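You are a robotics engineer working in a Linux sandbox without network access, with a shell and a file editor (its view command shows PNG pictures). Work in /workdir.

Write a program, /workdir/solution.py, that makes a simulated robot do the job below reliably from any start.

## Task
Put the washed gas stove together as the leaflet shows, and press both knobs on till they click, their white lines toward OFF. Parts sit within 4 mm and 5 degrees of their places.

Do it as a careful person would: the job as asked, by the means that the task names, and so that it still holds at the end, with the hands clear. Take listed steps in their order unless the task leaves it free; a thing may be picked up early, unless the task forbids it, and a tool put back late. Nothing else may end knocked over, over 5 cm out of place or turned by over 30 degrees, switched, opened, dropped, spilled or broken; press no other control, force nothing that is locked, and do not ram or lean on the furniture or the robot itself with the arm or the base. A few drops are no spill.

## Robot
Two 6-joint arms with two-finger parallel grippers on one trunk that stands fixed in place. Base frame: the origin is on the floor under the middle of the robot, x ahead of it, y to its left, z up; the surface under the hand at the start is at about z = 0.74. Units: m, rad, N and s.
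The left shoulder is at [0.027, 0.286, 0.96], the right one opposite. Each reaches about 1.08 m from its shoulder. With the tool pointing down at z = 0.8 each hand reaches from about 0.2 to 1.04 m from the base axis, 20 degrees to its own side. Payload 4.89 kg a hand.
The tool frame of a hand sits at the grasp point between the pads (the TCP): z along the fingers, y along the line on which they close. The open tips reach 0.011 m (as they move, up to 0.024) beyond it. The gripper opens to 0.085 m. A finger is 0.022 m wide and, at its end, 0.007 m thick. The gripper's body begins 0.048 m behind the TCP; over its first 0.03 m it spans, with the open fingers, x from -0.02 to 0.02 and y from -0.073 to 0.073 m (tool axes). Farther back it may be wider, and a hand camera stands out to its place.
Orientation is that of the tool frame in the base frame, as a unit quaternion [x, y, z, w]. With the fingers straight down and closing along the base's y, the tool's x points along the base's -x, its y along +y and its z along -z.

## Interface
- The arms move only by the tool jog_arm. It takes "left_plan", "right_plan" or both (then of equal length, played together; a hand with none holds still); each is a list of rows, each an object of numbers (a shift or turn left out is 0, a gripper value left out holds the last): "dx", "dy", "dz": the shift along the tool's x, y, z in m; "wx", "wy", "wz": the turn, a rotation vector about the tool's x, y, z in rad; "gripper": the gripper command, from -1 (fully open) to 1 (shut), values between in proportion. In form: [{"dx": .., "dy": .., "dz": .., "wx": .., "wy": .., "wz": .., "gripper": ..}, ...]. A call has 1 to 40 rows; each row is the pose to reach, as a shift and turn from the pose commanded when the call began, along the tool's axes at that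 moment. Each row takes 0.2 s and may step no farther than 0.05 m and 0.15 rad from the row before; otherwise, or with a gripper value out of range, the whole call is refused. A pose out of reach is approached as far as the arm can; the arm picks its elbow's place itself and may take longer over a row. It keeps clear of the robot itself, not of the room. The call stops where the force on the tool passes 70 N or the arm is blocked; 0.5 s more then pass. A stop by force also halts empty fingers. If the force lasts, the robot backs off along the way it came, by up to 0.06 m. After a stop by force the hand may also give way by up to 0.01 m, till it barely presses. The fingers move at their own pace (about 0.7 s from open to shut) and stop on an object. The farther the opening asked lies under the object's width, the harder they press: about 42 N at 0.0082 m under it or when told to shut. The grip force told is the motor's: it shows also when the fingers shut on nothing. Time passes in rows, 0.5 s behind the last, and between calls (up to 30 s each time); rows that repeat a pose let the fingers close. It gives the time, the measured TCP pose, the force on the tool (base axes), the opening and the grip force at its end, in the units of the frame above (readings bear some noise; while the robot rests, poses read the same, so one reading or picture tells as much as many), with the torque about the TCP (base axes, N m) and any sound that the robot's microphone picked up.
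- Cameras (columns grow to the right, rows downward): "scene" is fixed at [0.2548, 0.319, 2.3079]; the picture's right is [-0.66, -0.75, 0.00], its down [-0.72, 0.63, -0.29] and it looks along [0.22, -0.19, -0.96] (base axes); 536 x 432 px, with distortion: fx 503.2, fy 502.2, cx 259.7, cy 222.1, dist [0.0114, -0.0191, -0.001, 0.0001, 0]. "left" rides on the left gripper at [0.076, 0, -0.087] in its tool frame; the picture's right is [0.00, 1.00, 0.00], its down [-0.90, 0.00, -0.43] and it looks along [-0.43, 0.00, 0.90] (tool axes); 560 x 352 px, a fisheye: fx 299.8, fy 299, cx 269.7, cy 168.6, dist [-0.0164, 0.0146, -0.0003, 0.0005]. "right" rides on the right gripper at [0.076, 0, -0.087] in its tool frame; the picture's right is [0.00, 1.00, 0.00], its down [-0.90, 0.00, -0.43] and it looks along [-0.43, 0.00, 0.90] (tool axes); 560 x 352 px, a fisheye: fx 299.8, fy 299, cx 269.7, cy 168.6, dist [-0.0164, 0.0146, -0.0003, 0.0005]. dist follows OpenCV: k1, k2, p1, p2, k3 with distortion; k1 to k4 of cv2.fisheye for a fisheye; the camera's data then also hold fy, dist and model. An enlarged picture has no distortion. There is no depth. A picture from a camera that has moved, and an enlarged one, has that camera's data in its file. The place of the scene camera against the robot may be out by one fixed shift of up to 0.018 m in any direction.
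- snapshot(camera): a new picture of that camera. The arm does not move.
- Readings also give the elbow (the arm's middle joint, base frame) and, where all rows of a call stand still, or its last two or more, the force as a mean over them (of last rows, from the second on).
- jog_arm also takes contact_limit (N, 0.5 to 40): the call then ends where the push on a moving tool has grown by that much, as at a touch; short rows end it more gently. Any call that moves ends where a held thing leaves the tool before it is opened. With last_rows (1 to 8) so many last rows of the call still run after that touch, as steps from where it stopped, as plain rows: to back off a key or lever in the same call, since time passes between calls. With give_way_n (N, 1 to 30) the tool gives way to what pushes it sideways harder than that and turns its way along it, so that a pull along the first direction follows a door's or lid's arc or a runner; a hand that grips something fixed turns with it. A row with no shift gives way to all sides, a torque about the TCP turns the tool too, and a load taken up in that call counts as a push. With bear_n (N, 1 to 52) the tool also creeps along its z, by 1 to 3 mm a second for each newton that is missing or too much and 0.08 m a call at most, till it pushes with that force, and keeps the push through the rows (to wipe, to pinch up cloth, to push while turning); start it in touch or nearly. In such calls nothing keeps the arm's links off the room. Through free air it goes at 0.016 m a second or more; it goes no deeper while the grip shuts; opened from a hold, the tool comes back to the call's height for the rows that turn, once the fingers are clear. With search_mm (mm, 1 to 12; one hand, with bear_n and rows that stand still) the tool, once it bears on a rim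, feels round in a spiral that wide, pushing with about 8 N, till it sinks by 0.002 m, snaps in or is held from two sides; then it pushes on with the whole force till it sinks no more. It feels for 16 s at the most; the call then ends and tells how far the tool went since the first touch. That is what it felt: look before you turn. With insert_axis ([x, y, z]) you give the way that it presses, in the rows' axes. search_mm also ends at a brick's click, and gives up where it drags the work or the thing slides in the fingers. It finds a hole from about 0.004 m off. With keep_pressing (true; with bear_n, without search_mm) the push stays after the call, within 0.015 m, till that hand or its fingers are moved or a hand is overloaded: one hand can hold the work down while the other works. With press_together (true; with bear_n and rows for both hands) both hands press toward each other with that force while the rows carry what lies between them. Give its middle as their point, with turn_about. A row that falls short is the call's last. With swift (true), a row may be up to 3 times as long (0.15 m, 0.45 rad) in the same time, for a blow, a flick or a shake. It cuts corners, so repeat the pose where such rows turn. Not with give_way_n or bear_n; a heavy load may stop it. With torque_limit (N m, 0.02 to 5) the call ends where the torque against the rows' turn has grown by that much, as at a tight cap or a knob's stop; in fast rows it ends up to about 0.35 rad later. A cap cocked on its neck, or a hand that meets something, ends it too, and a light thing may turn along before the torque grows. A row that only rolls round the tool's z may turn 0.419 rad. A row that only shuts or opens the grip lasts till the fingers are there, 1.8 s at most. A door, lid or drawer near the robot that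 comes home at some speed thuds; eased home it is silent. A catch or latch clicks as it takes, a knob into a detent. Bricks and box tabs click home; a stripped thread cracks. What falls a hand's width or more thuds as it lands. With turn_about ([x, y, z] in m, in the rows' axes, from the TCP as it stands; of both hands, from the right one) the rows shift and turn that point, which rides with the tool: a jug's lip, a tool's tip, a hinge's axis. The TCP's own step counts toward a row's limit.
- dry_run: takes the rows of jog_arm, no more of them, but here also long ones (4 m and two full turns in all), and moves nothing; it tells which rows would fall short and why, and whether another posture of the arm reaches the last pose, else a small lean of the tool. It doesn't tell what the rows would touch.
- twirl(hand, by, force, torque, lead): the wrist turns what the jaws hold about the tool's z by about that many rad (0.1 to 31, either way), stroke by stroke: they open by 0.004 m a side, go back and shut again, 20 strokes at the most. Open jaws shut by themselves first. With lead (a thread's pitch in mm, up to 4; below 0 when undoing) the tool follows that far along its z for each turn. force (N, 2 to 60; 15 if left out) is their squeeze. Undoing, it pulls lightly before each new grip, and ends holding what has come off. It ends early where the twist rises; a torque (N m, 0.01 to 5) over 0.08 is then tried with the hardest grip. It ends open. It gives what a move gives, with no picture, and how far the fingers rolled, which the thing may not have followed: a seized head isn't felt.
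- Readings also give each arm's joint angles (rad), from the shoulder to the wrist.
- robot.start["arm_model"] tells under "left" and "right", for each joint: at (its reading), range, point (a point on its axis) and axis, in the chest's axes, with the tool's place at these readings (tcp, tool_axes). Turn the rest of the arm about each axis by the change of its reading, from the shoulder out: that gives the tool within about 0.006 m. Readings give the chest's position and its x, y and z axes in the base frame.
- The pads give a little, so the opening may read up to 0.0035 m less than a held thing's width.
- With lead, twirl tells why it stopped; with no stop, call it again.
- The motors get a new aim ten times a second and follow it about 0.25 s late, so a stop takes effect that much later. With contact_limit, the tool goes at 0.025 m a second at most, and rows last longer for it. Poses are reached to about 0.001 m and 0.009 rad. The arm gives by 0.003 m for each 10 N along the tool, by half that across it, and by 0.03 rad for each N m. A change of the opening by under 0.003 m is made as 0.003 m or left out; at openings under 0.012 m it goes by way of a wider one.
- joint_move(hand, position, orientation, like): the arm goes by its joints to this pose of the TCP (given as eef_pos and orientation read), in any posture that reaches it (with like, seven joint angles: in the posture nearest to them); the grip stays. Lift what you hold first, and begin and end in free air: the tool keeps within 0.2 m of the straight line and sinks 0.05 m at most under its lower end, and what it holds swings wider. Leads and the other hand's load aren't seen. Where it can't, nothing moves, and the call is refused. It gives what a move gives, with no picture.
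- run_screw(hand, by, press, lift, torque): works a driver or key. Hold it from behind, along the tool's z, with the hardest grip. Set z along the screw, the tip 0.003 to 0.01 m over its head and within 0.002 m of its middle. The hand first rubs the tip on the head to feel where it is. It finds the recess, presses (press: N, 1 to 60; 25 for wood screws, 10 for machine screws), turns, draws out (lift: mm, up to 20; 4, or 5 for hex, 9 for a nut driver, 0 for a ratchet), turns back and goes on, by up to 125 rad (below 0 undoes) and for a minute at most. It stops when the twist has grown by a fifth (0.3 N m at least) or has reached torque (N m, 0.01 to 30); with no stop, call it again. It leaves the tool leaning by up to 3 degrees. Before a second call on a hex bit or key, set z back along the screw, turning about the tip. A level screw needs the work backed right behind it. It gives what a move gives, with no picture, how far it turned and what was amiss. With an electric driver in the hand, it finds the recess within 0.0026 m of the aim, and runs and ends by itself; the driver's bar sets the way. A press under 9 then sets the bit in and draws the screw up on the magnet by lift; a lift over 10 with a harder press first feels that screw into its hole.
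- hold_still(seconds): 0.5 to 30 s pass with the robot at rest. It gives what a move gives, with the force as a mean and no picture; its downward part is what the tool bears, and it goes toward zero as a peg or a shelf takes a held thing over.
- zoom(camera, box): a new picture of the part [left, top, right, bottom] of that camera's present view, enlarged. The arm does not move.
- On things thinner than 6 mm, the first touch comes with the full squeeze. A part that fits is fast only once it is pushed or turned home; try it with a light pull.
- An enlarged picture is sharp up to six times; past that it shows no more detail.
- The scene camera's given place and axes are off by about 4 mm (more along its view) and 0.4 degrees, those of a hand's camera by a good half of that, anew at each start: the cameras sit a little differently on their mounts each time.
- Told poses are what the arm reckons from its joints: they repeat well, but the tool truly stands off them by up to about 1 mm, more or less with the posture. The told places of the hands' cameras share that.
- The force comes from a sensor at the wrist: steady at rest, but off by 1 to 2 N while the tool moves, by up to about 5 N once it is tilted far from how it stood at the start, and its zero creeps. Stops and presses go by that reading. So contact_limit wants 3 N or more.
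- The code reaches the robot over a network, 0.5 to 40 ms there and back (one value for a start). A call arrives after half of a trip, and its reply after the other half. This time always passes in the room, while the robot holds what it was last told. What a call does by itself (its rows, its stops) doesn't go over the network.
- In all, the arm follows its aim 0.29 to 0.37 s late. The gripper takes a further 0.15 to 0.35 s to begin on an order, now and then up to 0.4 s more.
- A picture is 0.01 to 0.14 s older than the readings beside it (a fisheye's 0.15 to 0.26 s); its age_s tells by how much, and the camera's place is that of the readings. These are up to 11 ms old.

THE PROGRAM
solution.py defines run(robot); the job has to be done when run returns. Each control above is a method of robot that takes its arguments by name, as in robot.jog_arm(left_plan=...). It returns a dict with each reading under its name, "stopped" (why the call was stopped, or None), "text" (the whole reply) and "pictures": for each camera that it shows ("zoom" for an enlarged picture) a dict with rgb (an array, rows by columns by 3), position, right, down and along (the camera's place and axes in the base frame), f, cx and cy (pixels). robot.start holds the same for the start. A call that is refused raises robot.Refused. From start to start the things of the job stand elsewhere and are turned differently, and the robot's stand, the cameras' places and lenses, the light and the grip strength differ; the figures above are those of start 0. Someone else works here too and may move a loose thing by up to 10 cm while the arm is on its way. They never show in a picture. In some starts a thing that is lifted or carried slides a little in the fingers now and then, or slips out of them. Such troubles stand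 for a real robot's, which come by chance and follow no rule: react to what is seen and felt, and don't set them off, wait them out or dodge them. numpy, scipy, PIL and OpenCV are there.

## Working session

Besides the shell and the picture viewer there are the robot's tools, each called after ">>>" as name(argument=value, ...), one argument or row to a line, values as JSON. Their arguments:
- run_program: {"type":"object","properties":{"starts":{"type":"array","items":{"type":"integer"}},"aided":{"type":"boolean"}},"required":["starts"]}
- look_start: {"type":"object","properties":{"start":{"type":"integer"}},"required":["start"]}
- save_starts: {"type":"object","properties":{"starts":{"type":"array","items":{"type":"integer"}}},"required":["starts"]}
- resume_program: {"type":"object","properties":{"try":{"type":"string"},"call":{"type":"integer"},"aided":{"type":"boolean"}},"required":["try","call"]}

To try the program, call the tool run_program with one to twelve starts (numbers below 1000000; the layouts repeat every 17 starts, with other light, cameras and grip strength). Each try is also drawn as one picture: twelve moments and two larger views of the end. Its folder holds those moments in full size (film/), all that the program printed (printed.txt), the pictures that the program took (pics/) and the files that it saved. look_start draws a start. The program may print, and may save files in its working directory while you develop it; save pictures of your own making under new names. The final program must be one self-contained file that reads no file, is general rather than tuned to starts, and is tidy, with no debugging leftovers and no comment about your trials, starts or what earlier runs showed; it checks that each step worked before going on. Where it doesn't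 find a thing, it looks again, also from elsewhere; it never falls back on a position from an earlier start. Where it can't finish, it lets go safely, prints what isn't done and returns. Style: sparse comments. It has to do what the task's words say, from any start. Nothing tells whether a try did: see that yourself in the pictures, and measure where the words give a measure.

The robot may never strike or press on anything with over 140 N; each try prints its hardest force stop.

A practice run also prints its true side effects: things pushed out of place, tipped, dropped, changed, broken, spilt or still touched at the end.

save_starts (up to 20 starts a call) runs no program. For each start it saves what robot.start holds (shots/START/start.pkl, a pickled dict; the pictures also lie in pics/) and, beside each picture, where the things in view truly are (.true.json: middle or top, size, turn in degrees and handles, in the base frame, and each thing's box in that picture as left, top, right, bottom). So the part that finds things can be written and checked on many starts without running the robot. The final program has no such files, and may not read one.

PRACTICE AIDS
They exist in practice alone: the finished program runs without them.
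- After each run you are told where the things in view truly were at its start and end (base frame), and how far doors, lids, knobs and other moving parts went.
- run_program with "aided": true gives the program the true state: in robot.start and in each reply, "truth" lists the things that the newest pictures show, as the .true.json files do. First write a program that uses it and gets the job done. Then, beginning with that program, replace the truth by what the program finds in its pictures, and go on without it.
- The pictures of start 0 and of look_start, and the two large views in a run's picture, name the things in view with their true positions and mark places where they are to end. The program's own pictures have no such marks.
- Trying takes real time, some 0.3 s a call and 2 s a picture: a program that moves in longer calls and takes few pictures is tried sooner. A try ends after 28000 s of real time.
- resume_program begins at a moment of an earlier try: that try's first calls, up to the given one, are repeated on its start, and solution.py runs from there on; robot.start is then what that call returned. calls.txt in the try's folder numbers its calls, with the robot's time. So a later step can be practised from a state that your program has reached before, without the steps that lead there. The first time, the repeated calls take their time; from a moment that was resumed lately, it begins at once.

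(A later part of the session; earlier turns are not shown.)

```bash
        match = fit([(part.shape, pose())], target, [picture], (2, 2, 2, 2, 2, 0 if part.round else 3),
                    self.scene.bodies(part))
        if not self.is_seated(part, match, target):
            match = self.inspect(part, target)
        if not self.is_seated(part, match, target):
            raise Setback(f"the {part.name} does not sit right")
        part.pose = match.pose

    def lay_down(self, arm, opening):
        part = arm.load
        _, tool = self.planner.least_tilt(arm, part, inverse(arm.load_pose), opening)
        place = None if tool is None else self.planner.laying(arm, part, tool, opening)
        if place is None:
            raise Setback(f"no place for the {part.name}")
        self.go(arm, raised(place, 0.03))
        arm.feel(raised(place, -1 * MM), 4.0)
        part.pose = arm.tool @ arm.load_pose
        arm.open(opening)
        self.withdraw(arm)

    def install(self, part):
        plan = self.pick_up(part)
        arm = plan.arm
        if plan.seat is None:
            self.lay_down(arm, plan.grip.opening)
            self.search(part)
            return
        target = self.sight_seat(arm, plan)
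        arm.sounds = ""
        self.insert(arm, plan, target)
        clicked = part.shape is not KNOB or self.press(arm)
        arm.open(plan.grip.opening)
        part.pose = target
        self.withdraw(arm)
        if not clicked:
            raise Setback(f"the {part.name} did not click")
        self.check_seated(arm, part, target)
        part.seat = plan.seat

    def recover(self, part):
        arm = self.active
        self.withdraw(arm, 0.045)
        if arm.load:
            self.lay_down(arm, arm.width + 0.014)
        self.search(part)

    def assemble(self):
        for part in self.scene.parts:
            setback = None if part.pose is not None else Setback(f"the {part.name} was not found")
            for _ in range(TRIES_PER_PART):
                try:
                    if setback:
                        self.recover(part)
                    setback = None
                    self.install(part)
                except Setback as trouble:
                    setback = trouble
                if part.seat is not None:
                    break
            else:
                raise setback or Setback(f"the {part.name} could not be stood up")

    def run(self):
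        try:
            self.begin()
            self.assemble()
        except Setback as setback:
            print(f"Stopped: {setback}.")
        self.go(self.active, rest_pose(self.active.outward))
        print("Not done:", [part.name for part in self.scene.parts if part.seat is None])


def run(robot):
    Job(robot).run()
E
python3 - <<'E'
s=open('/workdir/dev_spy.py').read()
s=s.replace("def log(*a): print('[%d p%d %.0fs]'%(SPY.n,SPY.np,SPY.t),*a)","""def log(*a):
    with open('log.txt','a') as f: print('[%d p%d %.0fs]'%(SPY.n,SPY.np,SPY.t),*a,file=f)
def tru(part):
    c=getattr(SPY,'knobs',[]) if part.shape is KNOB else [SPY.truth[part.name]] if part.name in SPY.truth else []
    return ' '.join('TRUE %s tilt %s'%(t['centre'],t['tilt']) for t in c)""")
s=s.replace("if s.last.get('stopped') and 'as much as was asked' not in s.last['stopped']: log('STOP',s.last['stopped'][:200])","if s.last.get('stopped') and 'as much as was asked' not in s.last['stopped']: log('STOP',s.last['stopped'][:120],[np.round(s.last[h+'_eef_pos'],3) for h in ('left','right') if h+'_plan' in a])")
s=s.replace("def _(j,t,arm,plan,seat):","def _(j,t,arm,plan):\n    seat=plan.seat")
s=s.replace("""@hook(Job,'insert')
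def _(j,goal,arm,plan,target): log('  inserted short %.1f'%((arm.tool-goal)[2,3]*1000))""","""@hook(Job,'insert')
def _(j,r,arm,plan,target): log('  inserted',mm((arm.tool@arm.load_pose-target)[:3,3]))
@hook(Job,'inspect')
def _(j,m,part,f): log('  inspect',part.name,'%.2f'%m.score,mm(apply(m.pose,part.shape.middle)),'tilt %.0f'%(tilt_of(m.pose)/DEG),tru(part))
@hook(Job,'lay_down')
def _(j,r,arm,*a): log('  laid',mm(arm.tool[:3,3]))
@hook(Job,'press')
def _(j,r,arm): log('  press',r,np.round(arm.reading[arm.side+'_wrist_force']))
@hook(Job,'install')
def _(j,r,part): pass
@hook(Job,'recover')
def _(j,r,part): pass
@hook(Job,'plan_for')
def _(j,r,part,*a): pass
@hook(Scene,'candidates')
def _(sc,r,finder,*a):
    if r and len(r)<40 and sc.spots: log('  cands',finder.__name__,['%s %.2f %s t%.0f'%(p.name[:1]+p.name.split()[-1],s,mm(apply(f,p.shape.middle)),tilt_of(f)/DEG) for s,f,p in r[:4]],'cpu %.0f'%_time.process_time())""")
s=s.replace("log('FOUND',part.name,mm(part.middle),err(part,part.pose))","log('FOUND',part.name,mm(part.middle),'tilt %.0f'%(tilt_of(part.pose)/DEG),err(part,part.pose))")
open('/workdir/dev_spy.py','w').write(s)
s=open('/workdir/t8.py').read()
s=s.replace("""        seats=j.free_seats(p); tg=[sc.stove@s for s in seats]
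        pl=j.planner.plan(p,tg,j.arms)""","""        pl=j.plan_for(p,j.arms)""").replace("p.pose=pl.target; p.seat=[s for s,t in zip(seats,tg) if t is pl.target][0]","p.pose=sc.stove@pl.seat; p.seat=pl.seat")
open('/workdir/t8.py','w').write(s)
E
./dev.sh; time python3 t8.py 0 17
```

```text
0 l0.3/0.0 r0.3/0.0 l0.4/0.0 r0.5/0.0 l0.5/0.0 r0.5/0.0 l1.7/0.8 r0.5/0.0 l0.7/0.0 r0.8/0.0 r2.0/0.0 l1.1/0.0 0.4
1 l0.7/0.0 r0.3/0.0 l2.3/1.6 r0.4/0.0 l2.1/1.6 r0.6/0.0 l2.3/1.6 r0.5/0.0 l2.4/1.6 r1.4/0.0 r1.3/0.0 l1.3/0.0 0.5
2 l0.3/0.0 r0.3/0.0 l0.5/0.0 r2.6/0.8 l0.5/0.0 r0.4/0.0 l0.5/0.0 r0.5/0.0 l0.8/0.0 r0.7/0.0 r1.8/0.0 l1.3/0.0 0.3
3 l0.4/0.0 r0.4/0.0 l0.4/0.0 r0.5/0.0 l0.6/0.0 r0.3/0.0 l0.6/0.0 r0.5/0.0 l0.8/0.0 r0.9/0.0 r0.6/0.0 l1.8/0.0 0.3
4 l0.3/0.0 r0.3/0.0 l0.4/0.0 r0.6/0.0 l0.5/0.0 r0.5/0.0 l0.4/0.0 r0.6/0.0 l0.8/0.0 r0.8/0.0 r1.0/0.0 l1.0/0.0 0.3
5 l0.4/0.0 r1.1/0.0 l0.7/0.0 r3.5/2.4 l0.6/0.0 r3.2/2.4 l0.5/0.0 r2.9/2.4 l0.8/0.0 r3.3/2.4 r1.6/0.0 l2.6/0.8 0.5
6 l0.3/0.0 r0.3/0.0 l0.5/0.0 r0.4/0.0 l0.6/0.0 r0.4/0.0 l0.5/0.0 r0.6/0.0 l0.7/0.0 r0.8/0.0 r0.9/0.0 l1.6/0.0 0.3
7 l0.4/0.0 r0.9/0.0 l0.5/0.0 r2.6/1.6 l0.6/0.0 l2.2/0.8 l0.5/0.0 r2.5/1.6 l1.0/0.0 r2.5/1.6 r1.8/0.0 l1.2/0.0 0.4
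8 l0.3/0.0 r0.3/0.0 l0.4/0.0 r0.4/0.0 l0.4/0.0 r0.4/0.0 l0.5/0.0 r0.4/0.0 l0.7/0.0 r0.7/0.0 r1.0/0.0 l1.3/0.0 0.3
9 l0.4/0.0 r0.5/0.0 l0.5/0.0 r0.5/0.0 l1.0/0.0 r0.5/0.0 l0.4/0.0 r0.7/0.0 l0.7/0.0 r0.8/0.0 r1.4/0.0 l1.2/0.0 0.3
10 l0.4/0.0 r0.3/0.0 l0.5/0.0 r0.4/0.0 l1.5/0.8 r0.4/0.0 l1.0/0.0 r0.5/0.0 l0.9/0.0 r0.9/0.0 r1.1/0.0 l1.1/0.0 0.3
11 l0.3/0.0 r0.4/0.0 l0.6/0.0 r0.5/0.0 l0.5/0.0 r0.6/0.0 l1.0/0.0 r1.2/0.8 l0.8/0.0 r0.6/0.0 r0.6/0.0 l0.8/0.0 0.3
12 l0.3/0.0 r0.3/0.0 l0.5/0.0 r0.5/0.0 l0.4/0.0 r0.5/0.0 l0.4/0.0 r0.6/0.0 l0.7/0.0 r0.7/0.0 r1.0/0.0 l3.1/0.8 0.3
13 l0.4/0.0 r0.4/0.0 l0.6/0.0 r0.5/0.0 l0.5/0.0 r0.3/0.0 l0.5/0.0 r0.4/0.0 l0.8/0.0 r0.7/0.0 r1.7/0.0 l1.1/0.0 0.3
14 l0.3/0.0 r0.5/0.0 l0.8/0.0 r0.3/0.0 l2.4/0.8 r0.5/0.0 l0.5/0.0 r0.6/0.0 l0.9/0.0 r0.7/0.0 r1.5/0.0 l1.0/0.0 0.4
15 l0.3/0.0 r0.5/0.0 l0.6/0.0 r0.4/0.0 l0.5/0.0 r0.3/0.0 l0.6/0.0 r0.4/0.0 l1.6/0.0 r1.3/0.0 r0.9/0.0 l0.8/0.0 0.3
16 l0.4/0.0 r0.8/0.0 l0.6/0.0 r2.3/1.6 l1.9/0.8 r3.3/2.4 l0.3/0.0 r2.4/1.6 l1.2/0.0 r2.6/0.8 r3.0/2.3 l1.0/0.0 0.5
real	0m12.689s
user	0m12.292s
sys	0m0.519s
```

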